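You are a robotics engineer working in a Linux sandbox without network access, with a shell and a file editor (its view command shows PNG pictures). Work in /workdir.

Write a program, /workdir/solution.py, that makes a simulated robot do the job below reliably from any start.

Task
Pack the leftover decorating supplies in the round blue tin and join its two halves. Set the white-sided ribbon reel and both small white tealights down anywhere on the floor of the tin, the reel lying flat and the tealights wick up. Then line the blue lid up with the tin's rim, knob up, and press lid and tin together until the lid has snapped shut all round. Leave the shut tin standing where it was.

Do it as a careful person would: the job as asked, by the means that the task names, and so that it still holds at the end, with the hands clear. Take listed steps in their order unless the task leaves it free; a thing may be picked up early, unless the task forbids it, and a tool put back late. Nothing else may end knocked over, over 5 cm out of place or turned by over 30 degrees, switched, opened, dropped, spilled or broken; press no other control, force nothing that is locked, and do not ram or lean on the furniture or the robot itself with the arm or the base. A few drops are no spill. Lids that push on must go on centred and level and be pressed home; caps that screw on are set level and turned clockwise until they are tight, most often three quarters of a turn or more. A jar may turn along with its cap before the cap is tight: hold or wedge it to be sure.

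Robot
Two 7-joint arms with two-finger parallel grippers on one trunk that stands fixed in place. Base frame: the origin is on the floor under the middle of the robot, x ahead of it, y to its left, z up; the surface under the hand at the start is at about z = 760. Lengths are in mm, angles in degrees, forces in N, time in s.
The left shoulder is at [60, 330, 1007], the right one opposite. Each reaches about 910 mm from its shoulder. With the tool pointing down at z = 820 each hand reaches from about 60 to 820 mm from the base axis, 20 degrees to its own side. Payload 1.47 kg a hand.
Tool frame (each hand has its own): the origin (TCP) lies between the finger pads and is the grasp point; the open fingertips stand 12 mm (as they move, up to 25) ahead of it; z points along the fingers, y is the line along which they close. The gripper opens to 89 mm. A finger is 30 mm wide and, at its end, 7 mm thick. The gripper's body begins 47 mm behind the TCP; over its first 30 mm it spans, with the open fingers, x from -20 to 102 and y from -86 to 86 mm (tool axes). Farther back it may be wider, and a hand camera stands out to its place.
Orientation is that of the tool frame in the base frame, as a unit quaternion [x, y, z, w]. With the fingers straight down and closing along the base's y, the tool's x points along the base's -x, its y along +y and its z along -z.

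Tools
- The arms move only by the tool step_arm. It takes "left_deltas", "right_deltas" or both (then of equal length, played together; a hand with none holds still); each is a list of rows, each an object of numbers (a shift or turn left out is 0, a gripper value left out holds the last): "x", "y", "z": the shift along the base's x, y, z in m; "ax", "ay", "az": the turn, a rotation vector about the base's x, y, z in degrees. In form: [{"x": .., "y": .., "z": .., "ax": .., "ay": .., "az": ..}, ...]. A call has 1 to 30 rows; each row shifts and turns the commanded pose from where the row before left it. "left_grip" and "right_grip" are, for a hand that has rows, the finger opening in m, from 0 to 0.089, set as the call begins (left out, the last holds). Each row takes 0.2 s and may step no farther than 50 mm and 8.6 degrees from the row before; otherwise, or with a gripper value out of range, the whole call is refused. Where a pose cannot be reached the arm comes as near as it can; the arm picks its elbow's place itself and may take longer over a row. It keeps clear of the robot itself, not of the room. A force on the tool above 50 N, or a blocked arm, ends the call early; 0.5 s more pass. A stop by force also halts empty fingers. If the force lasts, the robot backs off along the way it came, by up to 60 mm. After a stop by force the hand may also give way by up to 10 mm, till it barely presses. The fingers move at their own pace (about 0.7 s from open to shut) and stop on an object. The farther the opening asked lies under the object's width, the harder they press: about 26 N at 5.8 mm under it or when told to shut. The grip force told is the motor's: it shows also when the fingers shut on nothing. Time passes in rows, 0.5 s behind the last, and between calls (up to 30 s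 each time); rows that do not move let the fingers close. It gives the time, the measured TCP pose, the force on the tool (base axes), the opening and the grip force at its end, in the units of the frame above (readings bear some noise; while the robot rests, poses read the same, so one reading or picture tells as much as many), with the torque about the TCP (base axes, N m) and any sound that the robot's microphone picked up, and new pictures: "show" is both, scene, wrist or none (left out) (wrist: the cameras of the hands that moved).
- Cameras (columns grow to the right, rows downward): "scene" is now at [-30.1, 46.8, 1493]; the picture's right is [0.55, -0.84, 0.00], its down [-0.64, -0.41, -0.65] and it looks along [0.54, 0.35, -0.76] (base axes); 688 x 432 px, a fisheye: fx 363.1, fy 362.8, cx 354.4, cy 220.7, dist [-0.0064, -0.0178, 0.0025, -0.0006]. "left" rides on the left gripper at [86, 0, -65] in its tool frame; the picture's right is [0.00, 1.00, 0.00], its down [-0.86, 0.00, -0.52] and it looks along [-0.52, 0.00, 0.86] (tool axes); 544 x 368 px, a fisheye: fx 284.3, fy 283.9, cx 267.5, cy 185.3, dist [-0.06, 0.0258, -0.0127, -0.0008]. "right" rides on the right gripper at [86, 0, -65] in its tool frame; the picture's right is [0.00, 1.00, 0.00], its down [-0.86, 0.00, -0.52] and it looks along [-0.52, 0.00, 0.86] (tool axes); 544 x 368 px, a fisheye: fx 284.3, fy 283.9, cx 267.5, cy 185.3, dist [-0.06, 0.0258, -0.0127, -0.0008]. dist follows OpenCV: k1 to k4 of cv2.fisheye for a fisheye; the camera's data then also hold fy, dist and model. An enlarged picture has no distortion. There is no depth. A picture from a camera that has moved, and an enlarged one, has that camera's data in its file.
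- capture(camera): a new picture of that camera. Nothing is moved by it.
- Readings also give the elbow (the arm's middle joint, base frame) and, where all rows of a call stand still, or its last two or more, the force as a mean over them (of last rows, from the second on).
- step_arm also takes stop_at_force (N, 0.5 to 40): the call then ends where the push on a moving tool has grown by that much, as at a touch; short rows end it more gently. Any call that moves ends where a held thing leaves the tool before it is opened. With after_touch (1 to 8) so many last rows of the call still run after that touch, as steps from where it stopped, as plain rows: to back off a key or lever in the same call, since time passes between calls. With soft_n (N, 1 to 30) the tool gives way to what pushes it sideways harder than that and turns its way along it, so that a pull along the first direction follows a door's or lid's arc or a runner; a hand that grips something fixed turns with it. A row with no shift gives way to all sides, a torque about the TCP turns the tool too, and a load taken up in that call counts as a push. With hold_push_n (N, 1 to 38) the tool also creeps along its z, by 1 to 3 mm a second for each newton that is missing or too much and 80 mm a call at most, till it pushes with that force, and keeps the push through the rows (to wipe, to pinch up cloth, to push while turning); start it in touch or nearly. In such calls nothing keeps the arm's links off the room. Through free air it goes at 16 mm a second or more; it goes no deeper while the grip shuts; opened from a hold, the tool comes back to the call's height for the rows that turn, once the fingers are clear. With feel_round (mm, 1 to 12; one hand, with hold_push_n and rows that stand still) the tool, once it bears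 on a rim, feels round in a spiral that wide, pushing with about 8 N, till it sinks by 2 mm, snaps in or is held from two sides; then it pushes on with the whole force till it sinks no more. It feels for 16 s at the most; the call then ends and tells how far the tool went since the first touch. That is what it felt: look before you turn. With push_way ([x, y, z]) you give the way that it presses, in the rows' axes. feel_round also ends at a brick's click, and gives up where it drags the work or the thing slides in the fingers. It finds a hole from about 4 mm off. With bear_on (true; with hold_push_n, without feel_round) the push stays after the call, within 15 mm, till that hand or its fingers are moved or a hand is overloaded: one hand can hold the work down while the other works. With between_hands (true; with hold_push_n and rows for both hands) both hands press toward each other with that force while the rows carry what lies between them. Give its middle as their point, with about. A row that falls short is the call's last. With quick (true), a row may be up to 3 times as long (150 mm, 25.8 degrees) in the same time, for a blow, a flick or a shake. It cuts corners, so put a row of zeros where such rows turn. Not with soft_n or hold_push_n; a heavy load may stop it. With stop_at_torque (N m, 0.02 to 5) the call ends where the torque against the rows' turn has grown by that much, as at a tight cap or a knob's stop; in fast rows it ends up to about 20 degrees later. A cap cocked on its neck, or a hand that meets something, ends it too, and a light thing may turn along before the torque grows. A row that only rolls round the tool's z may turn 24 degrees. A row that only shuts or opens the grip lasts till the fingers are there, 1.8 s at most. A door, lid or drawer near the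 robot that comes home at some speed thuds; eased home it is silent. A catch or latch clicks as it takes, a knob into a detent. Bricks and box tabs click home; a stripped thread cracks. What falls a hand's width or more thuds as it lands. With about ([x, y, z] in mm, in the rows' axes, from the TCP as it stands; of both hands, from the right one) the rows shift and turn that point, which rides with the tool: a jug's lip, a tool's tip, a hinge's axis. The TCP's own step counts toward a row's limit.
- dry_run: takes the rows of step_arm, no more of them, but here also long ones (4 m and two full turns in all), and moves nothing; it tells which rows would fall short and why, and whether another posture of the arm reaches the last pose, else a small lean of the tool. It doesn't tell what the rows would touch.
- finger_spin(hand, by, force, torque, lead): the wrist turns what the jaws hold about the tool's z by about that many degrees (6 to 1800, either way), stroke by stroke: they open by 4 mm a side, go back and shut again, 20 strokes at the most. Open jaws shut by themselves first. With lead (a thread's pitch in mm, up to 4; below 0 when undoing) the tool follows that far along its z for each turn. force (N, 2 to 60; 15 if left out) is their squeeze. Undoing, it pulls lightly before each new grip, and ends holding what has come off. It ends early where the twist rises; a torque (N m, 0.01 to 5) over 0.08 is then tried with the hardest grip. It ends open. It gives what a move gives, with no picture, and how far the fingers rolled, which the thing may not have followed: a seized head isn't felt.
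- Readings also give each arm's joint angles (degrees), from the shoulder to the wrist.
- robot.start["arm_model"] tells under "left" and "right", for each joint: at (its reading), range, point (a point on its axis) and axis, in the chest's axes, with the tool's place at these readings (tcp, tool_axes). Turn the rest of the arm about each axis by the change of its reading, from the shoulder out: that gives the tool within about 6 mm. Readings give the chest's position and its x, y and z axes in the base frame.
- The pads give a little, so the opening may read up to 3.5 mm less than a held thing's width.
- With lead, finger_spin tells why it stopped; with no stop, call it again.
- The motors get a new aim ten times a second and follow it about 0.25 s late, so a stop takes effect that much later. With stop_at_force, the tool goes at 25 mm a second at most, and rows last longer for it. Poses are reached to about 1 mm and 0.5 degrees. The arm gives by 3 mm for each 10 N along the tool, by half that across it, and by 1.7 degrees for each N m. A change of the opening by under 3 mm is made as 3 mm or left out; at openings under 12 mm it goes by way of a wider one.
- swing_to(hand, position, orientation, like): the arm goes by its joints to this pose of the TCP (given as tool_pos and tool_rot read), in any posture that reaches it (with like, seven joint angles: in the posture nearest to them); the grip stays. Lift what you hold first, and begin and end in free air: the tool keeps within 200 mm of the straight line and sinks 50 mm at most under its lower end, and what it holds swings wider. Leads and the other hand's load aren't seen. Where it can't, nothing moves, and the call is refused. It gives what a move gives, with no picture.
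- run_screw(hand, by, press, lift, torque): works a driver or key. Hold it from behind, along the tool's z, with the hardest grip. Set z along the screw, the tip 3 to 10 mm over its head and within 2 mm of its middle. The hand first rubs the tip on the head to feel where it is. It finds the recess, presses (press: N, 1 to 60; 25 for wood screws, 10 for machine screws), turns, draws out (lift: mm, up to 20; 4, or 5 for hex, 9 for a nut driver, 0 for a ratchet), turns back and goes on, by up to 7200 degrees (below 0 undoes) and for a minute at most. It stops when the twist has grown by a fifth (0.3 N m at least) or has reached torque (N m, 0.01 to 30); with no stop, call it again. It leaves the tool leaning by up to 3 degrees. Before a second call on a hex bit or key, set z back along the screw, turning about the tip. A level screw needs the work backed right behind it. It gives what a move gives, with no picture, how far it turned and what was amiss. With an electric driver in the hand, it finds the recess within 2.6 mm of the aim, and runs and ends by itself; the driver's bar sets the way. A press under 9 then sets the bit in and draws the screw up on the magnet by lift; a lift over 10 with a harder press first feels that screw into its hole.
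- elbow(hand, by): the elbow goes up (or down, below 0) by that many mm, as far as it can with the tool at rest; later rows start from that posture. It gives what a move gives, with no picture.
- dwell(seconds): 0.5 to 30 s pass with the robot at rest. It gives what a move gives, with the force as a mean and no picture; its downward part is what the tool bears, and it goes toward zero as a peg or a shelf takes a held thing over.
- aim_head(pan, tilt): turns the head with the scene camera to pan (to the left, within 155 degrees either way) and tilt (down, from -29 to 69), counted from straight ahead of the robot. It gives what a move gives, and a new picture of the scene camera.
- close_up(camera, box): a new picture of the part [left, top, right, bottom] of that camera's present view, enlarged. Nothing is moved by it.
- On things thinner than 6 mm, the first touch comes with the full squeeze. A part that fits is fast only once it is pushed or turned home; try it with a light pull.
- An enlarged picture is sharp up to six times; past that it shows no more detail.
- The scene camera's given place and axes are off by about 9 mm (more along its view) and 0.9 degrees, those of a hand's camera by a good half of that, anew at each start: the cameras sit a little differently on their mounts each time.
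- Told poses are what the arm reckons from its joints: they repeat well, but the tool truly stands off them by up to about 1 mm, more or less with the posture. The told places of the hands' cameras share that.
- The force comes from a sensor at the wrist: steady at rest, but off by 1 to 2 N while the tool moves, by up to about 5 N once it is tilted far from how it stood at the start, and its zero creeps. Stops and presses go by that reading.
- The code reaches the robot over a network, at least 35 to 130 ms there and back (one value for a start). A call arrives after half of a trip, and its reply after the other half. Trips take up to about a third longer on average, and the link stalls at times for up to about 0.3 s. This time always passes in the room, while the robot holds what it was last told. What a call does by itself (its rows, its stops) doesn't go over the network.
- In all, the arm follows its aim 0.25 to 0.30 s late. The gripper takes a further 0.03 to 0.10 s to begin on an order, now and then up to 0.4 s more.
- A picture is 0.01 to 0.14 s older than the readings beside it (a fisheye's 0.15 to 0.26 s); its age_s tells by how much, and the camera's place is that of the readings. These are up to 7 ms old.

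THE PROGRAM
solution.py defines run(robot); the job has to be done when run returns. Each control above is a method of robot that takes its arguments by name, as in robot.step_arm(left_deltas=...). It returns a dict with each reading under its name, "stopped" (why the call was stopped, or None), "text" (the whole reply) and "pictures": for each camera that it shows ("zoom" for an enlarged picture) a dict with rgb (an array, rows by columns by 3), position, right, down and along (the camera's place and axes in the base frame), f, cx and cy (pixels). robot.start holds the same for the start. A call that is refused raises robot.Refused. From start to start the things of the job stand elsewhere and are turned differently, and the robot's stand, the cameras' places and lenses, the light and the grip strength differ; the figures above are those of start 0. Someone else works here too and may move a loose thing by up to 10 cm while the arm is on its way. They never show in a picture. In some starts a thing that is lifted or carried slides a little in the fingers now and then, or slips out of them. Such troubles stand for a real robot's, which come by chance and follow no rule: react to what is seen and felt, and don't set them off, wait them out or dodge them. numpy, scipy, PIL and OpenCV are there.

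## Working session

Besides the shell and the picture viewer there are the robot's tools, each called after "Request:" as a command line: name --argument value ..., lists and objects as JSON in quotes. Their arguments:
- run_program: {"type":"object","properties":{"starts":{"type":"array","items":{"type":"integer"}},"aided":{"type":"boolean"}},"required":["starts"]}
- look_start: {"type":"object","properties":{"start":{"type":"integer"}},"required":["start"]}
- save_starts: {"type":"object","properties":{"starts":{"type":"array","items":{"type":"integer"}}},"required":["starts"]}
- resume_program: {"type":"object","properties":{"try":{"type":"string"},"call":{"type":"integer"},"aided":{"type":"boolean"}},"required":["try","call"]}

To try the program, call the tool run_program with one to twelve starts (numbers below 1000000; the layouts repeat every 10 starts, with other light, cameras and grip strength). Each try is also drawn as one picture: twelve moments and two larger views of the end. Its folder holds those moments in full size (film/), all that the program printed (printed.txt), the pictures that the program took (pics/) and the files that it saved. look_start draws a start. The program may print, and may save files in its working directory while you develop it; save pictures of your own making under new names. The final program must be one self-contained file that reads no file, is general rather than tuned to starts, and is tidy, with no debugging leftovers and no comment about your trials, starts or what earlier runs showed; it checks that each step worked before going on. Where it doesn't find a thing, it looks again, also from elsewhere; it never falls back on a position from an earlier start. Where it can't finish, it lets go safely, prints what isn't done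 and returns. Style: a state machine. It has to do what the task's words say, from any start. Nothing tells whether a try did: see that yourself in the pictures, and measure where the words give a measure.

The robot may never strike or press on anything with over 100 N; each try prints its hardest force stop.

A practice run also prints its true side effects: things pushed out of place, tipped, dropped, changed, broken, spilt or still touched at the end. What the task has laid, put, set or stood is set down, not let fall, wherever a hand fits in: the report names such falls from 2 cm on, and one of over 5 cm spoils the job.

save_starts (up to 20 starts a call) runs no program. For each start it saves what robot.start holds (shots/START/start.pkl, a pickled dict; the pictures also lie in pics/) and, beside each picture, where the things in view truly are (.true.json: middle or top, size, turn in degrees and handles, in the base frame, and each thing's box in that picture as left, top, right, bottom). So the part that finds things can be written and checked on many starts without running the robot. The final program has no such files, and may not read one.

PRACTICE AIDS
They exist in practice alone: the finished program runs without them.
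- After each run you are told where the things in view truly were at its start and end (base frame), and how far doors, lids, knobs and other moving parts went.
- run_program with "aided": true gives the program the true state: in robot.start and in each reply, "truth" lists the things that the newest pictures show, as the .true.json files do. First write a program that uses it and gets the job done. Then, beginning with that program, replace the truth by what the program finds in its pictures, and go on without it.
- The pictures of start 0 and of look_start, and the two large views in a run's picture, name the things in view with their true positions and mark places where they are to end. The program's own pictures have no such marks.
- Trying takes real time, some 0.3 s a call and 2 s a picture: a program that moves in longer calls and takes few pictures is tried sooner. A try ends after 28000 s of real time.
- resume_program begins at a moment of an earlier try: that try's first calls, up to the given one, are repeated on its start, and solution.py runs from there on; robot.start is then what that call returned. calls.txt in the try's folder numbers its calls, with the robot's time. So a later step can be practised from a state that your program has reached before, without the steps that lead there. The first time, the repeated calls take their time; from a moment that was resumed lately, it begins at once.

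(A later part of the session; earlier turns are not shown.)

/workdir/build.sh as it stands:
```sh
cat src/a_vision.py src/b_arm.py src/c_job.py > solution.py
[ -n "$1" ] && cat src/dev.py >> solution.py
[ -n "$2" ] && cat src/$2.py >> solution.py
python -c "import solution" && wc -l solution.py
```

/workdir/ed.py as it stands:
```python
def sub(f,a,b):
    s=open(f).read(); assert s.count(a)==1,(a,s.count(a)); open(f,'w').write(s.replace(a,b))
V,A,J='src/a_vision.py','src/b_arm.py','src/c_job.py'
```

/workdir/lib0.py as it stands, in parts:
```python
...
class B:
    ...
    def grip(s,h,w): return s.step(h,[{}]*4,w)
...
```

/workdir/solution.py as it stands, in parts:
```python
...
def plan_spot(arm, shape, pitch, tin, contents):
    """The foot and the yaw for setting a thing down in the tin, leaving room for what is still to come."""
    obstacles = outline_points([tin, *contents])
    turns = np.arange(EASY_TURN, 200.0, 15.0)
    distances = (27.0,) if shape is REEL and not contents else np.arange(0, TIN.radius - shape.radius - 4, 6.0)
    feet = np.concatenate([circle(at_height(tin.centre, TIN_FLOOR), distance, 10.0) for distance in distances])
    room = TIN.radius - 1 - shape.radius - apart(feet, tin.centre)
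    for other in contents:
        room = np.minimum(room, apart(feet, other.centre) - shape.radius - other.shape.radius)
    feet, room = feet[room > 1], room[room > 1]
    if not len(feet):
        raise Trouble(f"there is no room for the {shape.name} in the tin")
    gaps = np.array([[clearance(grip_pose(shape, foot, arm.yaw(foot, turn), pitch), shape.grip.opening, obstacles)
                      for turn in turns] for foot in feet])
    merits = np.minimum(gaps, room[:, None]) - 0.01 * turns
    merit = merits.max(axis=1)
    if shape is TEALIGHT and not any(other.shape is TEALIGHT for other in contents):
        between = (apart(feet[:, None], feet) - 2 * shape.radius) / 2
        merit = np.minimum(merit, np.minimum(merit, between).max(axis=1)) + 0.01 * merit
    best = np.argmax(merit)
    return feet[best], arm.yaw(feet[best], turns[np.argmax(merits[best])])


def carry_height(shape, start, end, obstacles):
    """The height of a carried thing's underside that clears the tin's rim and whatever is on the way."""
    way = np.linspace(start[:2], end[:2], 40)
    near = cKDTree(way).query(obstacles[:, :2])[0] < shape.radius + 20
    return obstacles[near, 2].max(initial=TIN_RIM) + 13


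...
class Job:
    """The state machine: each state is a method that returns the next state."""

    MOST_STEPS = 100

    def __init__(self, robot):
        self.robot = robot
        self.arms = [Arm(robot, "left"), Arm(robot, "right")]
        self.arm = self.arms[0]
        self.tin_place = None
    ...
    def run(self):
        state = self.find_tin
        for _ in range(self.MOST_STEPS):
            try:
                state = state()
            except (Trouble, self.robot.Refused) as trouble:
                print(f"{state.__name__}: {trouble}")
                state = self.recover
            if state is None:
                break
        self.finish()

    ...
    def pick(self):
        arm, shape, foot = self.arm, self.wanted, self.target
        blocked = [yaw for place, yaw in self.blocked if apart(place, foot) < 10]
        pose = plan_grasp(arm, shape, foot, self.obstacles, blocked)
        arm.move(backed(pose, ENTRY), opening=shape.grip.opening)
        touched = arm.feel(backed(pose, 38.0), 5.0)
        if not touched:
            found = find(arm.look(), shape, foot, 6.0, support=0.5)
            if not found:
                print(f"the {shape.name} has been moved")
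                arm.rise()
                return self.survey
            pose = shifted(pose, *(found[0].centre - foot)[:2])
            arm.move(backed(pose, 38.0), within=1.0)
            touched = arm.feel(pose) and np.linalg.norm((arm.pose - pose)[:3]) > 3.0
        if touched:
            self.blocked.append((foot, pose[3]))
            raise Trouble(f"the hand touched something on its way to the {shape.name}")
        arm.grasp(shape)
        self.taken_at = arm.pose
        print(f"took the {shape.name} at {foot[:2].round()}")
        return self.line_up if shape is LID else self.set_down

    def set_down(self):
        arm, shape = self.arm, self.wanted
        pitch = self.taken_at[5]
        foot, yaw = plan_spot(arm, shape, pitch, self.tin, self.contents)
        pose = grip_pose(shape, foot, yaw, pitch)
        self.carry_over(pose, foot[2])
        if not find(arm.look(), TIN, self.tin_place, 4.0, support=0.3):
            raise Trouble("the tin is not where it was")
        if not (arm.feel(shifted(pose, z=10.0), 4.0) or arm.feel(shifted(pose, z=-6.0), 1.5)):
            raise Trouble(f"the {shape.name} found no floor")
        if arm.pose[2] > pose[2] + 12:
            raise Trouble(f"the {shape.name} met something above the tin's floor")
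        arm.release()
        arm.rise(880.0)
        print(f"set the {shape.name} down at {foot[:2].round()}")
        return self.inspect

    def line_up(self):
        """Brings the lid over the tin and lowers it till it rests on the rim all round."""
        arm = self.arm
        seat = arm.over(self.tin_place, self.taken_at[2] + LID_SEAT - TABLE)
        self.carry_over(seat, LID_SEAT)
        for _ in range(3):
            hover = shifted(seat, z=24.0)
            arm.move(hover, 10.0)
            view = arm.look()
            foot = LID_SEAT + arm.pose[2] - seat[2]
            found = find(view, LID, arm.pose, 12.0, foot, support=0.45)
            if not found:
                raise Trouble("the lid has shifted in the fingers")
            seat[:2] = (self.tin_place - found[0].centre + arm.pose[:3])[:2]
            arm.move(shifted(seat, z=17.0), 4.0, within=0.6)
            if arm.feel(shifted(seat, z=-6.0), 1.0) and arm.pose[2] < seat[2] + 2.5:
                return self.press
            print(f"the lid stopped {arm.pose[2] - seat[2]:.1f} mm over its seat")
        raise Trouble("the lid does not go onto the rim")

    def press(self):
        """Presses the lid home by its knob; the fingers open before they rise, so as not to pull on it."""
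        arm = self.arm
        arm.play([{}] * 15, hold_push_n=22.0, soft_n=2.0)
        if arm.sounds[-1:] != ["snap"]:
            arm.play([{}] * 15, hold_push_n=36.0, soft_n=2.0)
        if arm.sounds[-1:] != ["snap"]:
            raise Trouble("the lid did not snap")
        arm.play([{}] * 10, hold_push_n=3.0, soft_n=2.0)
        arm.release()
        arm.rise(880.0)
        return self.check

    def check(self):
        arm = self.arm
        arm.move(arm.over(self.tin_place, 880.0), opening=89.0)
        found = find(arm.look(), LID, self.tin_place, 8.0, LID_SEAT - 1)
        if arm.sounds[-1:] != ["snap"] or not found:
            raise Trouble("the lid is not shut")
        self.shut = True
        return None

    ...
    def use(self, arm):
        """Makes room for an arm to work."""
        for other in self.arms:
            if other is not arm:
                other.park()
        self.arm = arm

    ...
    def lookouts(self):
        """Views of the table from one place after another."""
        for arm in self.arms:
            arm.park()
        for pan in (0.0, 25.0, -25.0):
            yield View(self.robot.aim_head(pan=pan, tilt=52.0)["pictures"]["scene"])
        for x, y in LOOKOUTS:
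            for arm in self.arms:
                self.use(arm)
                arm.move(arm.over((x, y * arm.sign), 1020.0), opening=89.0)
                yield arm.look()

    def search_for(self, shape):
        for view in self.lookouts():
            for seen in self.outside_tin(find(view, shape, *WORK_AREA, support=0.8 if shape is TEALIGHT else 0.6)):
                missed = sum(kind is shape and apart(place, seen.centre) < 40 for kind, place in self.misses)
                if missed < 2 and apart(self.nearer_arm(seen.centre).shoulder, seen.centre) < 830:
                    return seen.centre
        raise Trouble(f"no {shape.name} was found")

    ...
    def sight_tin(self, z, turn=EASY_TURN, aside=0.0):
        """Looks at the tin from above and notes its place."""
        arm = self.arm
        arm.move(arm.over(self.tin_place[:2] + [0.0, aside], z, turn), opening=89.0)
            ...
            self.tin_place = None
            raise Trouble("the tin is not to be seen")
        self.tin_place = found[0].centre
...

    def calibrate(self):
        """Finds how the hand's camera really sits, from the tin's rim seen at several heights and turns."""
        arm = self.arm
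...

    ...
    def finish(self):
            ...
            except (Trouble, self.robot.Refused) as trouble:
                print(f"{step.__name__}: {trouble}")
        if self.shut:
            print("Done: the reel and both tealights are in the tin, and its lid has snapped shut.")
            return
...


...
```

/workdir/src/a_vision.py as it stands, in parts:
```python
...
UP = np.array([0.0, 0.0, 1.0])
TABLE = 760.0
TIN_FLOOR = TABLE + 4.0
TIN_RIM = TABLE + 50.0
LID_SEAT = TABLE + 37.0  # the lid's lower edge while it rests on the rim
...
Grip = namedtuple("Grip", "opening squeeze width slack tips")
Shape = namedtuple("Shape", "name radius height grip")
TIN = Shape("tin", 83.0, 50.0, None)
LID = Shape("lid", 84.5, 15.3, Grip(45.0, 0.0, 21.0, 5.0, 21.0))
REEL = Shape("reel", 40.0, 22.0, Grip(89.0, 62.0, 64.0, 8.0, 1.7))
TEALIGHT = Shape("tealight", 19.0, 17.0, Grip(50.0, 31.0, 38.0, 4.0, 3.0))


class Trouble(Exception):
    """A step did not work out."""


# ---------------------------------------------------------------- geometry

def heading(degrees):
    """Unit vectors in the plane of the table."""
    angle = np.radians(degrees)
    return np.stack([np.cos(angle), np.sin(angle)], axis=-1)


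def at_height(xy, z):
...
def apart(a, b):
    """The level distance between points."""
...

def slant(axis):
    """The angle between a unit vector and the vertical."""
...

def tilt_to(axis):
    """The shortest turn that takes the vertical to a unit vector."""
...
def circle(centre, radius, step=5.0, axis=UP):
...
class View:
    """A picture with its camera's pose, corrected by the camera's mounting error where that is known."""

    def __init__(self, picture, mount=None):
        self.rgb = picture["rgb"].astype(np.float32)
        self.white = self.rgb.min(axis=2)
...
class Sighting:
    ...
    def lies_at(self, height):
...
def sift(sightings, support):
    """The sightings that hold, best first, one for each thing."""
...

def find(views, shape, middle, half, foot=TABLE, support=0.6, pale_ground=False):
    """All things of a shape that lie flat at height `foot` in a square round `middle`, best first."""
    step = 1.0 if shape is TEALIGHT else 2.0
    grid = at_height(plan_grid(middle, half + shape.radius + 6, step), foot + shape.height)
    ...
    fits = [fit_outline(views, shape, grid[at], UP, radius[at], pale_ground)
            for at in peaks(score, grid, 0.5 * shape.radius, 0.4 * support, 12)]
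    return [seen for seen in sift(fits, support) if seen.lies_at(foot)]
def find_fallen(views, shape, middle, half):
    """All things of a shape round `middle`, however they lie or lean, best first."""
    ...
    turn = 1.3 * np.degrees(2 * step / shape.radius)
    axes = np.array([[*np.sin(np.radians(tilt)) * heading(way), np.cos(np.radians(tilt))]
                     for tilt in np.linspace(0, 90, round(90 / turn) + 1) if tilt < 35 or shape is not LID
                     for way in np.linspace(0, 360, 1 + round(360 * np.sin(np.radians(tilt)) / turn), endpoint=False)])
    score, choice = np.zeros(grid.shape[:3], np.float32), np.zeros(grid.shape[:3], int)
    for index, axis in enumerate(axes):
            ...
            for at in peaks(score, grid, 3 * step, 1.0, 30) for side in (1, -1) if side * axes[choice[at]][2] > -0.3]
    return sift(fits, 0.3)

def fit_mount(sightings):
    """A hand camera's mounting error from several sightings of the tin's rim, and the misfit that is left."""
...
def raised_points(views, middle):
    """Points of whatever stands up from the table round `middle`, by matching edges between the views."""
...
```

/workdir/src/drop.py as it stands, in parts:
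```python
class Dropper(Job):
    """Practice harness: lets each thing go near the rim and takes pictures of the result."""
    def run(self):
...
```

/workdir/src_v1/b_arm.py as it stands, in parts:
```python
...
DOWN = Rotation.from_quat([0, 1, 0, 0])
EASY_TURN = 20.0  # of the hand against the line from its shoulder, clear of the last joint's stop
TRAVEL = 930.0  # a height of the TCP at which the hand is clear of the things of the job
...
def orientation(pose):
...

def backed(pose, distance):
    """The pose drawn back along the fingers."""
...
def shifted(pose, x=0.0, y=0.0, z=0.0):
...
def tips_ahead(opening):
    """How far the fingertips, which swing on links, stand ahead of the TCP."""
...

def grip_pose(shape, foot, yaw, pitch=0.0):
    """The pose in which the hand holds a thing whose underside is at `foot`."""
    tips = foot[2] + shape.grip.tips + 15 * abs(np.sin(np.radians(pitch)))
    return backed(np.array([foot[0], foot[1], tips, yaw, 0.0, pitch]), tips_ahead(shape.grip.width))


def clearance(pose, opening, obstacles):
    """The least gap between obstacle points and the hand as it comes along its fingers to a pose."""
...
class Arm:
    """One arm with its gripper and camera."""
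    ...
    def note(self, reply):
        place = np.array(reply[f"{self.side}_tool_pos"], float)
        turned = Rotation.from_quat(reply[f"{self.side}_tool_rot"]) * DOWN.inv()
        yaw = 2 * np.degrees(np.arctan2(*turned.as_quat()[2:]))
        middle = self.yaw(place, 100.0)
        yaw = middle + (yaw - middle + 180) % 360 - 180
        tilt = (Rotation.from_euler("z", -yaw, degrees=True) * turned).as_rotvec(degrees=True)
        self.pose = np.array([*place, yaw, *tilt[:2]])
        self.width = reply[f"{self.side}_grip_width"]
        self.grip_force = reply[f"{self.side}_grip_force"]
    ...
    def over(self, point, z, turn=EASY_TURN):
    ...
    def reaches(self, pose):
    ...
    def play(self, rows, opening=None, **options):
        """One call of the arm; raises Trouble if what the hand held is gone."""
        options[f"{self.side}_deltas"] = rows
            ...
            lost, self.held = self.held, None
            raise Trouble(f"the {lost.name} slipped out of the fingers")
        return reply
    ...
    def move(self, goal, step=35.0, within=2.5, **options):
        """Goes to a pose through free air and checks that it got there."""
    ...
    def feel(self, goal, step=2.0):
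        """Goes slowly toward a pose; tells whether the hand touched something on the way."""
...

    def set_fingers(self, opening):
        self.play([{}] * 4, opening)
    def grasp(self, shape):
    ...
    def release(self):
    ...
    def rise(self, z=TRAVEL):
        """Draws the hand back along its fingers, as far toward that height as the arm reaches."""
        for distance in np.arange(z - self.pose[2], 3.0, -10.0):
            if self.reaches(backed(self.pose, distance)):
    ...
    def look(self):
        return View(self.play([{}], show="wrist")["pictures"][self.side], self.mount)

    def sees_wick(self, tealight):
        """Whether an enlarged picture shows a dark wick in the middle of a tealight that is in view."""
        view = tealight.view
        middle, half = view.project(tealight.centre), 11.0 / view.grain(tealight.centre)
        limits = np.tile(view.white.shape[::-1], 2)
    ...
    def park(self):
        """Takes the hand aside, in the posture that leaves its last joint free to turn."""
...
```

View /workdir/v/a.png

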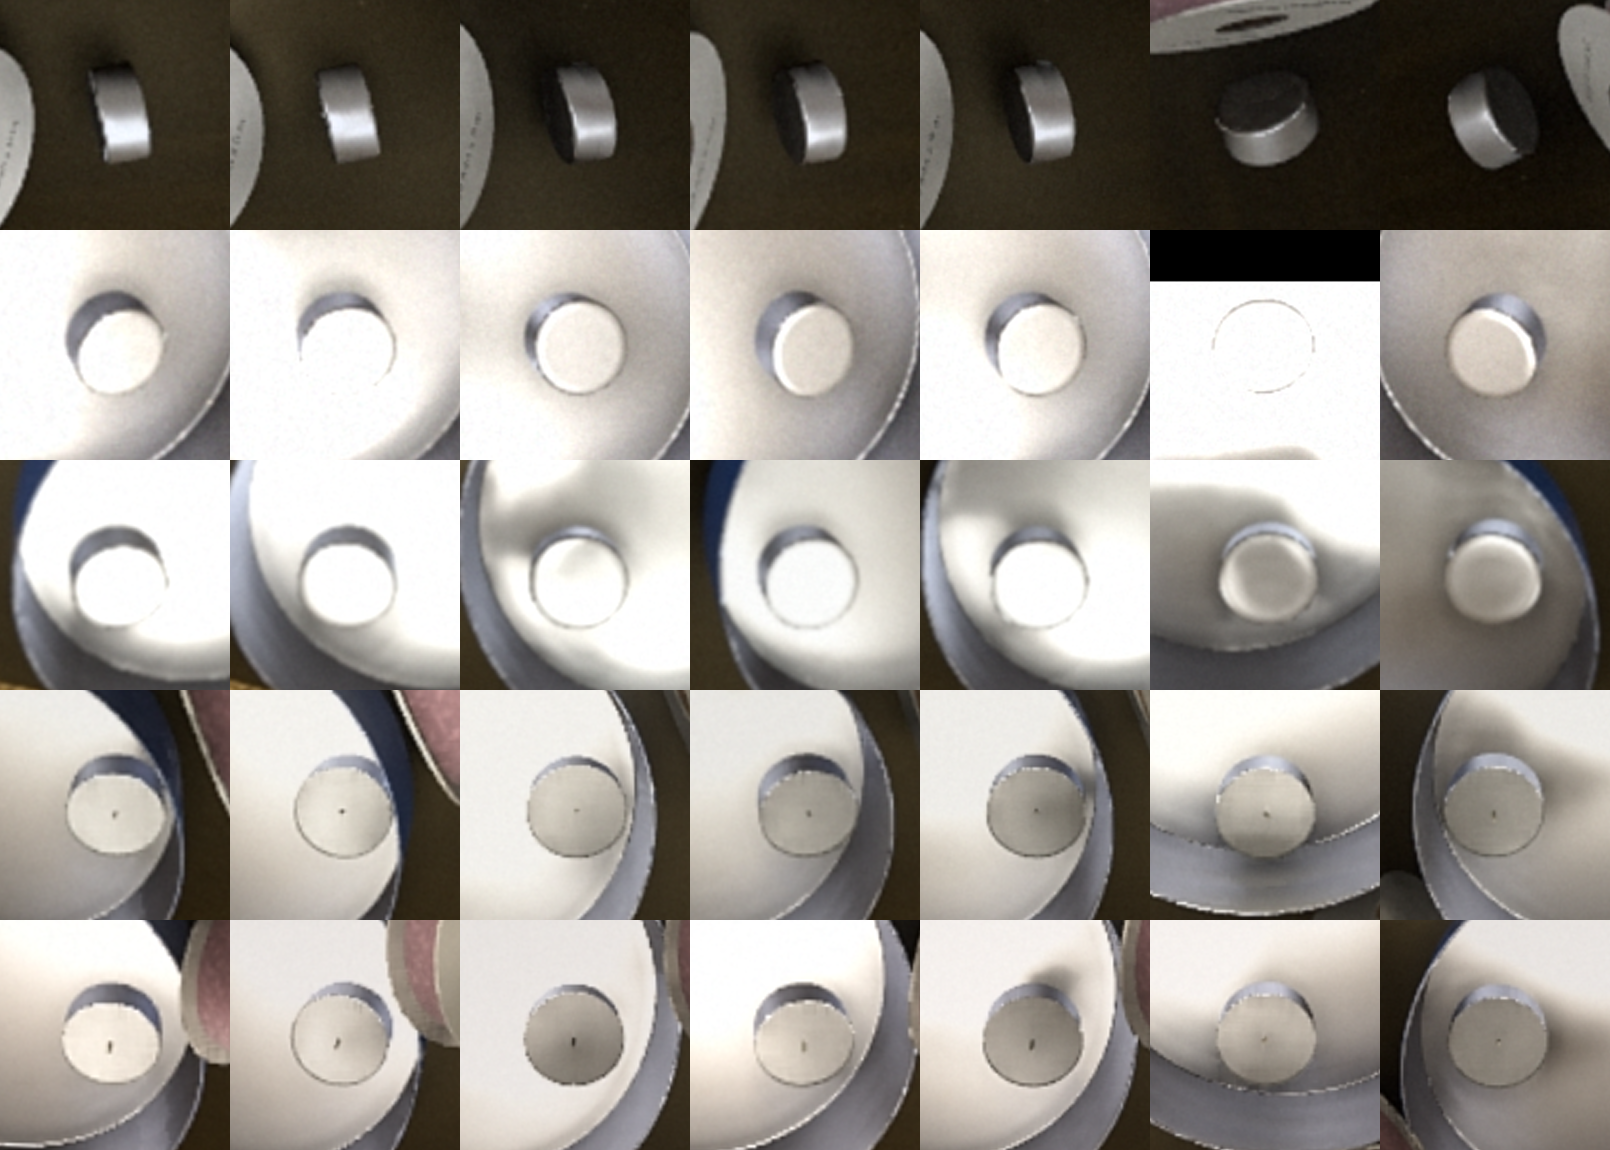

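```bash
cd /workdir && python - <<'E'
from ed import *
sub(V,'''class Trouble(Exception):
    """A step did not work out."""
''','''class Trouble(Exception):
    """A step did not work out."""


class Astray(Trouble):
    """A thing got away near `place`, and may lie anyhow."""

    def __init__(self, message, place):
        super().__init__(message)
        self.place = place
''')
sub(V,'''def slant(axis):''','''def leaning(tilt, way):
    """The unit vector that leans from the vertical by `tilt` toward the heading `way`."""
    return at_height(np.sin(np.radians(tilt)) * heading(way), np.cos(np.radians(tilt)))


def slant(axis):''')
sub(V,'''    axes = np.array([[*np.sin(np.radians(tilt)) * heading(way), np.cos(np.radians(tilt))]
                     for tilt in np.linspace(0, 90, round(90 / turn) + 1) if tilt < 35 or shape is not LID
                     for way in np.linspace(0, 360, 1 + round(360 * np.sin(np.radians(tilt)) / turn), endpoint=False)])
''','''    axes = [leaning(tilt, way) for tilt in np.linspace(0, 90, round(90 / turn) + 1) if tilt < 35 or shape is not LID
            for way in np.linspace(0, 360, 1 + round(360 * np.sin(np.radians(tilt)) / turn), endpoint=False)]
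''')
sub(V,"    return sift(fits, 0.3)","    return sift(fits, shape.support)")
sub(V,'''Shape = namedtuple("Shape", "name radius height grip")
TIN = Shape("tin", 83.0, 50.0, None)
LID = Shape("lid", 84.5, 15.3, Grip(45.0, 0.0, 21.0, 5.0, 21.0))
REEL = Shape("reel", 40.0, 22.0, Grip(89.0, 62.0, 64.0, 8.0, 1.7))
TEALIGHT = Shape("tealight", 19.0, 17.0, Grip(50.0, 31.0, 38.0, 4.0, 3.0))
''','''# `support` is the share of a thing's outline that has to show for it to be taken as found.
Shape = namedtuple("Shape", "name radius height support grip")
TIN = Shape("tin", 83.0, 50.0, 0.55, None)
LID = Shape("lid", 84.5, 15.3, 0.6, Grip(45.0, 0.0, 21.0, 5.0, 21.0))
REEL = Shape("reel", 40.0, 22.0, 0.55, Grip(89.0, 62.0, 64.0, 8.0, 1.7))
TEALIGHT = Shape("tealight", 19.0, 17.0, 0.8, Grip(50.0, 31.0, 38.0, 4.0, 3.0))
''')
sub(V,'''def find(views, shape, middle, half, foot=TABLE, support=0.6, pale_ground=False):
    """All things of a shape that lie flat at height `foot` in a square round `middle`, best first."""
''','''def find(views, shape, middle, half, foot=TABLE, support=None, pale_ground=False):
    """All things of a shape that lie flat at height `foot` in a square round `middle`, best first."""
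    support = support or shape.support
''')
sub(V,"0.4 * support, 12)]","0.15, 12)]")
sub(V,'''    def __init__(self, picture, mount=None):
''','''    def __init__(self, picture, mount=None, hand_pose=None):
        self.hand_pose = hand_pose
''')

sub(A,'''def backed(pose, distance):''','''def as_pose(place, rotation, near_yaw):
    turned = rotation * DOWN.inv()
    yaw = 2 * np.degrees(np.arctan2(*turned.as_quat()[2:]))
    yaw = near_yaw + (yaw - near_yaw + 180) % 360 - 180
    tilt = (Rotation.from_euler("z", -yaw, degrees=True) * turned).as_rotvec(degrees=True)
    return np.array([*place, yaw, *tilt[:2]])


def lean(pose):
    """The angle between the fingers and the vertical."""
    return np.hypot(pose[4], pose[5])


def backed(pose, distance):''')
sub(A,'''def grip_pose(shape, foot, yaw, pitch=0.0):
    """The pose in which the hand holds a thing whose underside is at `foot`."""
    tips = foot[2] + shape.grip.tips + 15 * abs(np.sin(np.radians(pitch)))
    return backed(np.array([foot[0], foot[1], tips, yaw, 0.0, pitch]), tips_ahead(shape.grip.width))
''','''def grip_pose(shape, foot, yaw, pitch=0.0, axis=UP):
    """The pose in which the hand, pitched against a thing's axis, holds it with its underside at `foot`."""
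    sine = np.sin(np.radians(pitch))
    tips = at_height(-17 * sine * abs(sine) * heading(yaw), shape.grip.tips + 15 * abs(sine))
    upright = backed(np.array([*tips, yaw, 0.0, pitch]), tips_ahead(shape.grip.width))
    tilt = tilt_to(axis)
    return as_pose(foot + tilt.apply(upright[:3]), tilt * orientation(upright), yaw)
''')
sub(A,'''        turned = Rotation.from_quat(reply[f"{self.side}_tool_rot"]) * DOWN.inv()
        yaw = 2 * np.degrees(np.arctan2(*turned.as_quat()[2:]))
        middle = self.yaw(place, 100.0)
        yaw = middle + (yaw - middle + 180) % 360 - 180
        tilt = (Rotation.from_euler("z", -yaw, degrees=True) * turned).as_rotvec(degrees=True)
        self.pose = np.array([*place, yaw, *tilt[:2]])
''','''        self.pose = as_pose(place, Rotation.from_quat(reply[f"{self.side}_tool_rot"]), self.yaw(place, 100.0))
''')
sub(A,'''raises Trouble if what the hand held is gone''','''raises Astray if what the hand held is gone''')
sub(A,'''raise Trouble(f"the {lost.name} slipped out of the fingers")''','''raise Astray(f"the {lost.name} slipped out of the fingers", self.pose[:3])''')
sub(A,'''        for distance in np.arange(z - self.pose[2], 3.0, -10.0):''','''        for distance in np.arange((z - self.pose[2]) / np.cos(np.radians(min(lean(self.pose), 45))), 3.0, -10.0):''')
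sub(A,'''        return View(self.play([{}], show="wrist")["pictures"][self.side], self.mount)

    def sees_wick(self, tealight):
        """Whether an enlarged picture shows a dark wick in the middle of a tealight that is in view."""
        view = tealight.view
''','''        picture = self.play([{}], show="wrist")["pictures"][self.side]
        return View(picture, self.mount, self.pose)

    def sees_wick(self, tealight, view):
        """Whether an enlarged picture from where a view was taken shows a dark wick in a tealight's middle."""
        self.move(view.hand_pose)
''')
E
cat > src/c_job.py <<'E'


# ---------------------------------------------------------------- planning

WORK_AREA = np.array([520.0, 0.0]), 620.0
LOOKOUTS = ((430.0, 230.0), (520.0, 40.0), (590.0, 330.0), (400.0, 500.0), (280.0, 170.0))
HANDOVER = np.array([420.0, 0.0, 960.0])
ENTRY = 110.0  # how far back from a grasp the hand lines up
TURNS = np.arange(EASY_TURN, 201.0, 6.0)

Grasp = namedtuple("Grasp", "pose pitch")


def tin_points(tin, contents):
    """Obstacle points for the tin and what it holds."""
    wall = [circle(tin.centre - depth * UP, TIN.radius, 6.0) for depth in (0.0, 20.0, 40.0)]
    faces = [circle(seen.centre, seen.shape.radius * share, 6.0) for seen in contents for share in (0.3, 0.65, 1.0)]
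    return np.concatenate(wall + faces)


def points_beside(points, thing, tin):
    """The points that belong neither to the thing nor to the tin."""
    local = tilt_to(thing.axis).inv().apply(points - thing.centre)
    beyond, above = np.hypot(local[:, 0], local[:, 1]) - thing.shape.radius, local[:, 2]
    own = (beyond < np.where(above < 6, 13, 4)) & (above > -thing.shape.height - 13)
    return points[~own & (apart(points, tin.centre) > TIN.radius + 8)]


def freest(arm, shape, grasps, obstacles, blocked=()):
    """The grasp within reach that keeps the hand farthest from the things round it."""
    def merit(grasp):
        pose = grasp.pose
        gap = min(clearance(pose, shape.grip.opening, obstacles), 15.0)
        tried = sum(apart(pose, other) < 20 and abs((pose[3] - other[3] + 90) % 180 - 90) < 20 for other in blocked)
        return gap - 0.015 * abs(pose[3] - arm.yaw(pose)) - 0.4 * max(lean(pose), abs(grasp.pitch)) - 15 * tried

    grasps = [grasp for grasp in grasps
              if lean(grasp.pose) < 36 and arm.reaches(grasp.pose) and arm.reaches(backed(grasp.pose, ENTRY))]
    if not grasps:
        raise Trouble(f"the place of the {shape.name} is out of reach")
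    return max(grasps, key=merit)


def plan_grasp(arm, thing, obstacles, blocked):
    shape, foot = thing.shape, thing.foot
    pitches = [pitch for pitch in (0, -8, 8, -15, 15, -30, 30, -45, 45, -60, 60)
               if abs(pitch) <= (0 if shape is LID else 15 + slant(thing.axis))]
    grasps = [Grasp(grip_pose(shape, foot, arm.yaw(foot, turn), pitch, thing.axis), pitch)
              for turn in TURNS for pitch in pitches]
    return freest(arm, shape, grasps, obstacles, blocked)


def plan_return(arm, shape, pitch, place, obstacles):
    """The pose for putting a thing on the table, as flat as a hand that holds it at that pitch can."""
    tilt = np.clip(pitch, -30, 30) - pitch
    foot = at_height(place, TABLE + shape.radius * abs(np.sin(np.radians(tilt))))
    grasps = [Grasp(grip_pose(shape, foot, yaw, pitch, leaning(tilt, yaw)), pitch) for yaw in arm.yaw(foot, TURNS)]
    return freest(arm, shape, grasps, obstacles).pose


def plan_spot(arm, shape, pitch, tin, contents):
    """The foot and the yaw for setting a thing down in the tin, leaving room for what is still to come."""
    obstacles = tin_points(tin, contents)
    turns = TURNS[::2]
    distances = (27.0,) if shape is REEL and not contents else np.arange(0, TIN.radius - shape.radius - 4, 6.0)
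    feet = np.concatenate([circle(at_height(tin.centre, TIN_FLOOR), distance, 10.0) for distance in distances])
    room = TIN.radius - 1 - shape.radius - apart(feet, tin.centre)
    for other in contents:
        room = np.minimum(room, apart(feet, other.centre) - shape.radius - other.shape.radius)
    feet, room = feet[room > 1], room[room > 1]
    if not len(feet):
        raise Trouble(f"there is no room for the {shape.name} in the tin")
    holds = [grip_pose(shape, np.zeros(3), yaw, pitch) for yaw in arm.yaw(tin.centre, turns)]
    gaps = np.array([[clearance(shifted(hold, *foot), shape.grip.opening, obstacles) for hold in holds]
                     for foot in feet])
    merits = np.minimum(gaps, room[:, None]) - 0.01 * turns
    merit = merits.max(axis=1)
    if shape is TEALIGHT and not any(other.shape is TEALIGHT for other in contents):
        between = (apart(feet[:, None], feet) - 2 * shape.radius) / 2
        merit = np.minimum(merit, np.minimum(merit, between).max(axis=1)) + 0.01 * merit
    best = np.argmax(merit)
    return feet[best], holds[np.argmax(merits[best])][3]


def carry_height(shape, start, end, obstacles):
    """The height of a carried thing's underside that clears the tin's rim and whatever is on the way."""
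    way = np.linspace(start[:2], end[:2], 40)
    near = cKDTree(way).query(obstacles[:, :2])[0] < shape.radius + 20
    return obstacles[near, 2].max(initial=TIN_RIM) + 13


# ---------------------------------------------------------------- the job

class Job:
    """The state machine: each state is a method that returns the next state."""

    MOST_STEPS = 150
    MOST_TROUBLES = 16

    def __init__(self, robot):
        self.robot = robot
        self.arms = [Arm(robot, "left"), Arm(robot, "right")]
        self.arm = self.arms[0]
        self.tin_place = None  # the latest guess
        self.tin = None  # the latest sighting
        self.contents = []  # what lies in the tin as it should
        self.wanted = None  # the shape that is next
        self.guess = None  # where to look for it
        self.leads = []  # further places to look, after it has got away
        self.thing = None  # the sighting of it
        self.in_the_open = False
        self.upside_down = False
        self.obstacles = None
        self.grasp = None
        self.hang = 0.0  # how far the held thing reaches below the TCP
        self.home = None  # its place on the table, with the obstacles there
        self.misses = []
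        self.blocked = []
        self.shut = False

    def run(self):
        state, troubles = self.find_tin, 0
        for _ in range(self.MOST_STEPS):
            try:
                state = state()
            except (Trouble, self.robot.Refused) as trouble:
                print(f"{state.__name__}: {trouble}")
                if isinstance(trouble, Astray):
                    self.leads = [trouble.place, self.tin.centre, trouble.place]
                state, troubles = self.recover, troubles + 1
            if state is None or troubles > self.MOST_TROUBLES:
                break
        self.finish()

    # States

    def find_tin(self):
        self.tin_place = self.search_for(TIN)
        for arm in reversed(self.arms):
            if arm.mount is None:
                self.use(arm)
                self.calibrate()
        return self.inspect

    def inspect(self):
        self.look_in_tin()
        return self.search

    def search(self):
        """Picks the next thing (the reel, the tealights, the lid) and finds where it lies."""
        self.wanted, self.home = self.to_do()[0], None
        self.guess = self.search_for(self.wanted)
        if self.nearer_arm(self.guess) is not self.arm or self.tin.view.hand_pose is None:
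            self.use(self.nearer_arm(self.guess))
            self.tin = self.sight_tin()
        return self.survey

    def survey(self):
        """Finds a thing that lies in the open from above and maps what stands round it."""
        arm, shape = self.arm, self.wanted
        arm.move(self.survey_pose(-10.0, 0.0), opening=89.0)
        found = self.outside_tin(find([arm.look()], shape, self.guess, 130.0, support=0.65))
        if not found:
            return self.retrieve
        self.guess = min((seen.centre for seen in found), key=lambda at: apart(at, self.guess))
        views = self.look_round()
        found = find(views[-1:], shape, self.guess, 4.0, support=0.5)
        if not found:
            print(f"the {shape.name} is no longer to be seen at {self.guess[:2].round()}")
            return self.retrieve
        self.size_up(found[0], views)
        self.in_the_open, self.home = True, (found[0].foot, self.obstacles)
        return self.pick

    def retrieve(self):
        """Looks from all sides for a thing that has got away, however it lies."""
        arm, shape = self.arm, self.wanted
        views = self.look_round()
        for turn in (105.0, 150.0, 195.0):
            arm.move(arm.over(self.survey_pose(0.0, 0.0), TRAVEL + 15, turn))
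            views.append(arm.look())
        found = []
        for foot in (TABLE + 2, TIN_FLOOR + REEL.height) if shape is TEALIGHT else ():
            found += self.unpacked(find(views, shape, self.guess, 130.0, foot, pale_ground=True))
        found = found or self.unpacked(find_fallen(views, shape, self.guess, 110.0))
        if not found:
            self.misses.append((shape, self.guess))
            raise Trouble(f"no {shape.name} is to be seen near {self.guess[:2].round()}")
        thing = min(found, key=lambda seen: apart(seen.centre, self.guess)) if shape is TEALIGHT else found[0]
        if apart(thing.centre, self.guess) > 45:
            self.guess = thing.centre
            return self.retrieve
        print(f"the {shape.name} lies at {thing.foot.round()}, tilted by {slant(thing.axis):.0f} degrees")
        self.size_up(thing, views[:4])
        self.in_the_open, self.home = False, self.home or (thing.foot, self.obstacles)
        return self.pick

    def pick(self):
        arm, shape, thing = self.arm, self.wanted, self.thing
        pose, pitch = plan_grasp(arm, thing, self.obstacles, self.blocked)
        arm.move(backed(pose, ENTRY), opening=shape.grip.opening)
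        touched = arm.feel(backed(pose, 38.0), 5.0)
        if self.in_the_open and not touched:
            found = find([arm.look()], shape, thing.centre, 6.0, support=0.5)
            if not found:
                print(f"the {shape.name} is no longer to be seen at {thing.foot[:2].round()}")
                arm.rise()
                return self.retrieve
            pose = shifted(pose, *(found[0].centre - thing.centre)[:2])
            arm.move(backed(pose, 38.0), within=1.0)
        if touched or (arm.feel(pose) and np.linalg.norm((arm.pose - pose)[:3]) > 3.0):
            self.blocked.append(pose)
            raise Trouble(f"the hand touched something on its way to the {shape.name}")
        arm.grasp(shape)
        self.grasp, self.leads = Grasp(arm.pose, pitch), []
        self.hang = arm.pose[2] - thing.foot[2] + shape.radius * np.hypot(*thing.axis[:2])
        print(f"took the {shape.name} at {thing.foot[:2].round()}")
        if self.upside_down:
            return self.turn_over
        if not thing.lies_at(TABLE) or apart(thing.centre, self.tin.centre) < TIN.radius:
            return self.recover
        return self.line_up if shape is LID else self.set_down

    def turn_over(self):
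        """Hands a tealight that lay wick down to the other hand, which takes it by its wick's end."""
        giver, taker = sorted(self.arms, key=lambda arm: arm is not self.arm)
        toward = np.array([0.0, giver.sign, 0.0])
        half = TEALIGHT.height / 2 * toward
        offer = grip_pose(TEALIGHT, HANDOVER - half, 90.0 * giver.sign, self.grasp.pitch, toward)
        take = grip_pose(TEALIGHT, HANDOVER + half, 0.0, 0.0, -toward)
        giver.rise()
        giver.move(offer, 20.0, within=1.0)
        taker.move(backed(take, ENTRY), opening=TEALIGHT.grip.opening)
        taker.move(backed(take, 30.0), 10.0, within=1.0)
        if taker.feel(take) and np.linalg.norm((taker.pose - take)[:3]) > 3.0:
            taker.move(backed(take, ENTRY))
            raise Trouble("the hands touched each other")
        taker.grasp(TEALIGHT)
        giver.release()
        giver.move(backed(offer, ENTRY), 10.0)
        self.use(taker)
        self.grasp = Grasp(take, 0.0)
        print("turned the tealight over")
        return self.set_down

    def set_down(self):
        arm, shape, pitch = self.arm, self.wanted, self.grasp.pitch
        foot, yaw = plan_spot(arm, shape, pitch, self.tin, self.contents)
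        pose = grip_pose(shape, foot, yaw, pitch)
        self.carry_over(pose, TIN_FLOOR)
        if not find([arm.look()], TIN, self.tin.centre, 4.0, support=0.3):
            raise Trouble("the tin is not where it was")
        if not arm.lower(pose):
            raise Trouble(f"the {shape.name} did not come to rest on the tin's floor")
        arm.release()
        arm.rise(880.0)
        self.look_in_tin()
        if not any(seen.shape is shape and apart(seen.centre, foot) < 20 for seen in self.contents):
            raise Astray(f"the {shape.name} does not lie in the tin as it should", foot)
        print(f"set the {shape.name} down at {foot[:2].round()}")
        return self.search

    def line_up(self):
        """Brings the lid over the tin and lowers it till it rests on the rim all round."""
        arm = self.arm
        seat = arm.over(self.tin.centre, self.grasp.pose[2] + LID_SEAT - TABLE)
        self.carry_over(seat, LID_SEAT)
        for _ in range(3):
            arm.move(shifted(seat, z=24.0), 10.0)
            view = arm.look()
            found = find([view], LID, arm.pose, 12.0, LID_SEAT + arm.pose[2] - seat[2], support=0.45)
            if not found:
                raise Trouble("the lid has shifted in the fingers")
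            seat[:2] = (self.tin.centre - found[0].centre + arm.pose[:3])[:2]
            arm.move(shifted(seat, z=17.0), 4.0, within=0.6)
            if arm.feel(shifted(seat, z=-6.0), 1.0) and arm.pose[2] < seat[2] + 2.5:
                return self.press
            print(f"the lid stopped {arm.pose[2] - seat[2]:.1f} mm over its seat")
        raise Trouble("the lid does not go onto the rim")

    def press(self):
        """Presses the lid home by its knob; the fingers open before they rise, so as not to pull on it."""
        arm = self.arm
        arm.sounds.clear()
        for force in (22.0, 36.0):
            if arm.sounds[-1:] != ["snap"]:
                arm.play([{}] * 15, hold_push_n=force, soft_n=2.0)
        if arm.sounds[-1:] != ["snap"]:
            raise Trouble("the lid did not snap")
        arm.play([{}] * 10, hold_push_n=3.0, soft_n=2.0)
        arm.release()
        arm.rise(880.0)
        return self.check

    def check(self):
        arm = self.arm
        arm.move(arm.over(self.tin.centre, 880.0), opening=89.0)
        if arm.sounds[-1:] != ["snap"] or not find([arm.look()], LID, self.tin.centre, 8.0, LID_SEAT - 1):
            raise Astray("the lid is not shut", self.tin.centre)
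        self.shut = True
        return None

    def recover(self):
        self.let_go()
        if self.leads:
            self.guess = self.leads.pop()
            return self.retrieve
        return self.inspect if self.tin_place is not None and all(
            arm.mount is not None for arm in self.arms) else self.find_tin

    # Looking

    def to_do(self):
        packed = [seen.shape for seen in self.contents]
        return [REEL] * (1 - packed.count(REEL)) + [TEALIGHT] * (2 - packed.count(TEALIGHT)) + [LID]

    def outside_tin(self, sightings):
        return [seen for seen in sightings if seen.shape is TIN or apart(seen.centre, self.tin.centre) > TIN.radius]

    def unpacked(self, sightings):
        return [seen for seen in sightings if not any(
            seen.shape is other.shape and np.linalg.norm(seen.centre - other.centre) < 15 for other in self.contents)]

    def lookouts(self):
        """Views of the table from one place after another."""
        for arm in self.arms:
            arm.park()
        for pan in (0.0, 25.0, -25.0):
            yield View(self.robot.aim_head(pan=pan, tilt=52.0)["pictures"]["scene"])
        for x, y in LOOKOUTS:
            for arm in self.arms:
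                self.use(arm)
                arm.move(arm.over((x, y * arm.sign), 1020.0), opening=89.0)
                yield arm.look()

    def search_for(self, shape):
        for view in self.lookouts():
            for seen in self.outside_tin(find([view], shape, *WORK_AREA)):
                missed = sum(kind is shape and apart(place, seen.centre) < 40 for kind, place in self.misses)
                if missed < 2 and apart(self.nearer_arm(seen.centre).shoulder, seen.centre) < 830:
                    return seen.centre
        raise Trouble(f"no {shape.name} was found")

    def survey_pose(self, ahead, aside):
        arm = self.arm
        bearing = arm.bearing(self.guess)
        distance = min(apart(arm.shoulder, self.guess), 650.0) + ahead
        return arm.over(arm.shoulder[:2] + distance * heading(bearing) + aside * heading(bearing + 90), TRAVEL)

    def look_round(self):
        views = []
        for ahead, aside in ((-60.0, 0.0), (-20.0, 45.0), (20.0, 0.0), (-20.0, -45.0)):
            self.arm.move(self.survey_pose(ahead, aside), opening=89.0)
            views.append(self.arm.look())
        return views

    def size_up(self, thing, views):
        """Notes the thing that is to be picked up, which way up it lies and what stands round it."""
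        self.thing = thing
        self.upside_down = (thing.shape is TEALIGHT and slant(thing.axis) < 12
                            and not self.arm.sees_wick(thing, thing.view))
        self.obstacles = np.concatenate([points_beside(raised_points(views, thing.centre), thing, self.tin),
                                         tin_points(self.tin, self.contents)])

    def sight_tin(self, z=875.0, turn=EASY_TURN, aside=0.0):
        """Looks at the tin from above and notes its place."""
        arm = self.arm
        arm.move(arm.over(self.tin_place[:2] + [0.0, aside], z, turn), opening=89.0)
        found = find([arm.look()], TIN, self.tin_place, 130.0)
        if not found:
            self.tin_place = None
            raise Trouble("the tin is not to be seen")
        self.tin_place = found[0].centre
        return found[0]

    def calibrate(self):
        """Finds how the hand's camera really sits, from the tin's rim seen at several heights and turns."""
        sightings = [self.sight_tin(*stand) for stand in
                     ((1000.0, 20.0, 60.0), (900.0, 190.0), (930.0, 105.0, -40.0), (875.0, 20.0))]
        mount, misfit = fit_mount(sightings)
        if misfit > 0.8:
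            raise Trouble(f"the {self.arm.side} camera's views of the tin do not agree")
        self.arm.mount = mount

    def look_in_tin(self):
        sightings = [self.sight_tin(turn=turn) for turn in (120.0, 70.0, EASY_TURN)]
        views = [seen.view for seen in sightings]
        self.tin, self.contents = sightings[-1], []
        for shape, most in ((REEL, 1), (TEALIGHT, 2)):
            free = TIN.radius - shape.radius + 2
            found = find(views, shape, self.tin.centre, free, TIN_FLOOR, pale_ground=True)
            found = [seen for seen in found if apart(seen.centre, self.tin.centre) < free and all(
                apart(seen.centre, other.centre) > shape.radius + other.shape.radius - 4 for other in self.contents)]
            self.contents += [seen for seen in found if shape is REEL or self.arm.sees_wick(seen, views[-1])][:most]

    # Moving

    def nearer_arm(self, point):
        return min(self.arms, key=lambda arm: apart(arm.shoulder, point))

    def use(self, arm):
        """Makes room for an arm to work."""
        self.arm = arm
        for other in self.arms:
            if other is not arm:
                other.park()

    def carry_over(self, pose, ground):
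        """Lifts the held thing and carries it to over a pose in which it stands at the height `ground`."""
        arm = self.arm
        height = carry_height(arm.held, arm.pose, pose, np.concatenate([self.obstacles, self.home[1]]))
        arm.rise(height + self.hang)
        arm.move(shifted(pose, z=height - ground), 20.0, within=1.2)

    def put_back(self):
        """Puts the held thing back on the table where it came from, or else down where the hand is."""
        arm, shape = self.arm, self.arm.held
        try:
            pose = plan_return(arm, shape, self.grasp.pitch, *self.home)
            self.carry_over(pose, TABLE)
        except Trouble:
            if not arm.held:
                raise
            pose = shifted(arm.pose, z=TABLE + self.hang - arm.pose[2])
        arm.lower(pose)
        arm.release()

    def let_go(self):
        """Sets down what the hand still holds and draws the hand clear."""
        arm = self.arm
        self.use(arm)
        if arm.held:
            self.put_back()
        elif self.wanted and arm.width < self.wanted.grip.opening - 3:
            arm.set_fingers(self.wanted.grip.opening)
        arm.rise()

    def finish(self):
        for step in (self.let_go, self.arms[0].park, self.arms[1].park):
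            try:
                step()
            except (Trouble, self.robot.Refused) as trouble:
                print(f"{step.__name__}: {trouble}")
        if self.shut:
            print("Done: the reel and both tealights are in the tin, and its lid has snapped shut.")
        else:
            print("Not done. Still to be put in place: " + ", ".join(shape.name for shape in self.to_do()) + ".")


def run(robot):
    Job(robot).run()
E
python - <<'E'
from ed import *
sub(A,'''    def set_fingers(self, opening):''','''    def lower(self, pose):
        """Lowers the held thing till it rests; tells whether it did so at about that pose."""
        touched = self.feel(shifted(pose, z=10.0), 4.0) or self.feel(shifted(pose, z=-6.0), 1.5)
        return touched and self.pose[2] < pose[2] + 12

    def set_fingers(self, opening):''')
sub(J,'''        if self.nearer_arm(self.guess) is not self.arm or self.tin.view.hand_pose is None:
            self.use(self.nearer_arm(self.guess))
            self.tin = self.sight_tin()
''','''        self.use(self.nearer_arm(self.guess))
        if self.wanted is LID:
            self.tin = self.sight_tin()
''')
E
sh build.sh dev
```

```text
1076 solution.py
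```

Request:
run_program --starts '[13,5]' --aided true

```text
start 13: the program ran to its end; ended at 311 s after 179 calls; force stops 0; side effects: none; picture: runs/018_start13/film.png
truly, at the start (base frame, mm): ribbon reel middle [402.0, 129.0, 771.0], turned 175.0 degrees; craft tin top [540.0, -20.0, 764.0], turned -90.0 degrees; tealight middle [601.0, 122.0, 768.0], turned -94.0 degrees; tealight middle [682.0, -61.0, 768.0], turned -7.0 degrees; craft tin middle [540.0, -20.0, 785.0], turned -90.0 degrees; lid middle [510.0, -240.0, 777.0], turned -90.0 degrees; tripod leg middle [671.0, -159.0, 786.0], turned to -0.0 degrees (shut 0.0, open 62.0); table tripod middle [714.0, -216.0, 827.0], turned 8.0 degrees; tripod leg middle [687.0, -282.0, 786.0], turned to -0.0 degrees (shut 0.0, open 62.0); polishing cloth middle [728.0, 383.0, 761.0], its own corners [[621.0, 480.0, 761.0], [629.0, 282.0, 761.0], [828.0, 290.0, 761.0], [820.0, 487.0, 761.0]], 100% lying open; tall vase middle [844.0, -3.0, 873.0], turned -90.0 degrees
truly, at the end (base frame, mm): ribbon reel middle [564.0, -21.0, 775.0], turned -3.0 degrees; craft tin top [538.0, -19.0, 764.0], turned -91.0 degrees; tealight middle [502.0, -40.0, 772.0], turned -65.0 degrees; tealight middle [515.0, 22.0, 772.0], turned -45.0 degrees; craft tin middle [538.0, -19.0, 785.0], turned -91.0 degrees; tripod leg middle [687.0, -282.0, 786.0], turned to -0.0 degrees (shut 0.0, open 62.0)
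truly, parts that move: tripod leg turns from 0 (shut) to 62 (open) degrees: -0 at the start, -0 to -0 on the way, -0 at the end; tripod leg turns from 0 (shut) to 62 (open) degrees: -0 at the start, -0 to -0 on the way, -0 at the end; tripod leg turns from 0 (shut) to 62 (open) degrees: -0 at the start, -0 to -0 on the way, -0 at the end; tripod leg turns from 0 (shut) to 62 (open) degrees: -0 at the start, -0 to -0 on the way, -0 at the end
took the reel at [402. 129.]
set the reel down at [567. -20.]
took the tealight at [600. 122.]
set the tealight down at [503. -41.]
took the tealight at [680. -60.]
set the tealight down at [516.  22.]
took the lid at [ 509. -239.]
Done: the reel and both tealights are in the tin, and its lid has snapped shut.

start 5: the program ran to its end; ended at 364 s after 211 calls; force stops 0; side effects: none; picture: runs/018_start5/film.png
truly, at the start (base frame, mm): ribbon reel middle [496.0, 182.0, 771.0], turned 92.0 degrees; craft tin top [449.0, -17.0, 764.0], turned 37.0 degrees; tealight middle [372.0, 259.0, 768.0], turned 13.0 degrees; tealight middle [636.0, 69.0, 768.0], turned -10.0 degrees; craft tin middle [449.0, -17.0, 785.0], turned 37.0 degrees; lid middle [510.0, -240.0, 777.0], turned -90.0 degrees; tripod leg middle [671.0, -159.0, 786.0], turned to -0.0 degrees (shut 0.0, open 62.0); table tripod middle [714.0, -216.0, 827.0], turned 8.0 degrees; tripod leg middle [687.0, -282.0, 786.0], turned to -0.0 degrees (shut 0.0, open 62.0); tripod leg middle [786.0, -206.0, 786.0], turned to -0.0 degrees (shut 0.0, open 62.0)
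truly, at the end (base frame, mm): ribbon reel middle [425.0, -6.0, 775.0], turned -88.0 degrees; craft tin top [447.0, -19.0, 764.0], turned 37.0 degrees; tealight middle [474.0, -51.0, 772.0], turned -158.0 degrees; tealight middle [489.0, 5.0, 772.0], turned 20.0 degrees; craft tin middle [447.0, -19.0, 785.0], turned 37.0 degrees; tripod leg middle [687.0, -282.0, 786.0], turned to -0.0 degrees (shut 0.0, open 62.0)
truly, parts that move: tripod leg turns from 0 (shut) to 62 (open) degrees: -0 at the start, -0 to -0 on the way, -0 at the end; tripod leg turns from 0 (shut) to 62 (open) degrees: -0 at the start, -0 to -0 on the way, -0 at the end; tripod leg turns from 0 (shut) to 62 (open) degrees: -0 at the start, -0 to -0 on the way, -0 at the end; tripod leg turns from 0 (shut) to 62 (open) degrees: -0 at the start, -0 to -0 on the way, -0 at the end
took the reel at [496. 182.]
set the reel down at [425.  -4.]
the tealight is no longer to be seen at [371. 258.]
the tealight lies at [415. 205. 758.], tilted by 1 degrees
took the tealight at [415. 205.]
set the tealight down at [476. -49.]
took the tealight at [635.  69.]
set the tealight down at [491.   7.]
took the lid at [ 511. -242.]
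Done: the reel and both tealights are in the tin, and its lid has snapped shut.
```

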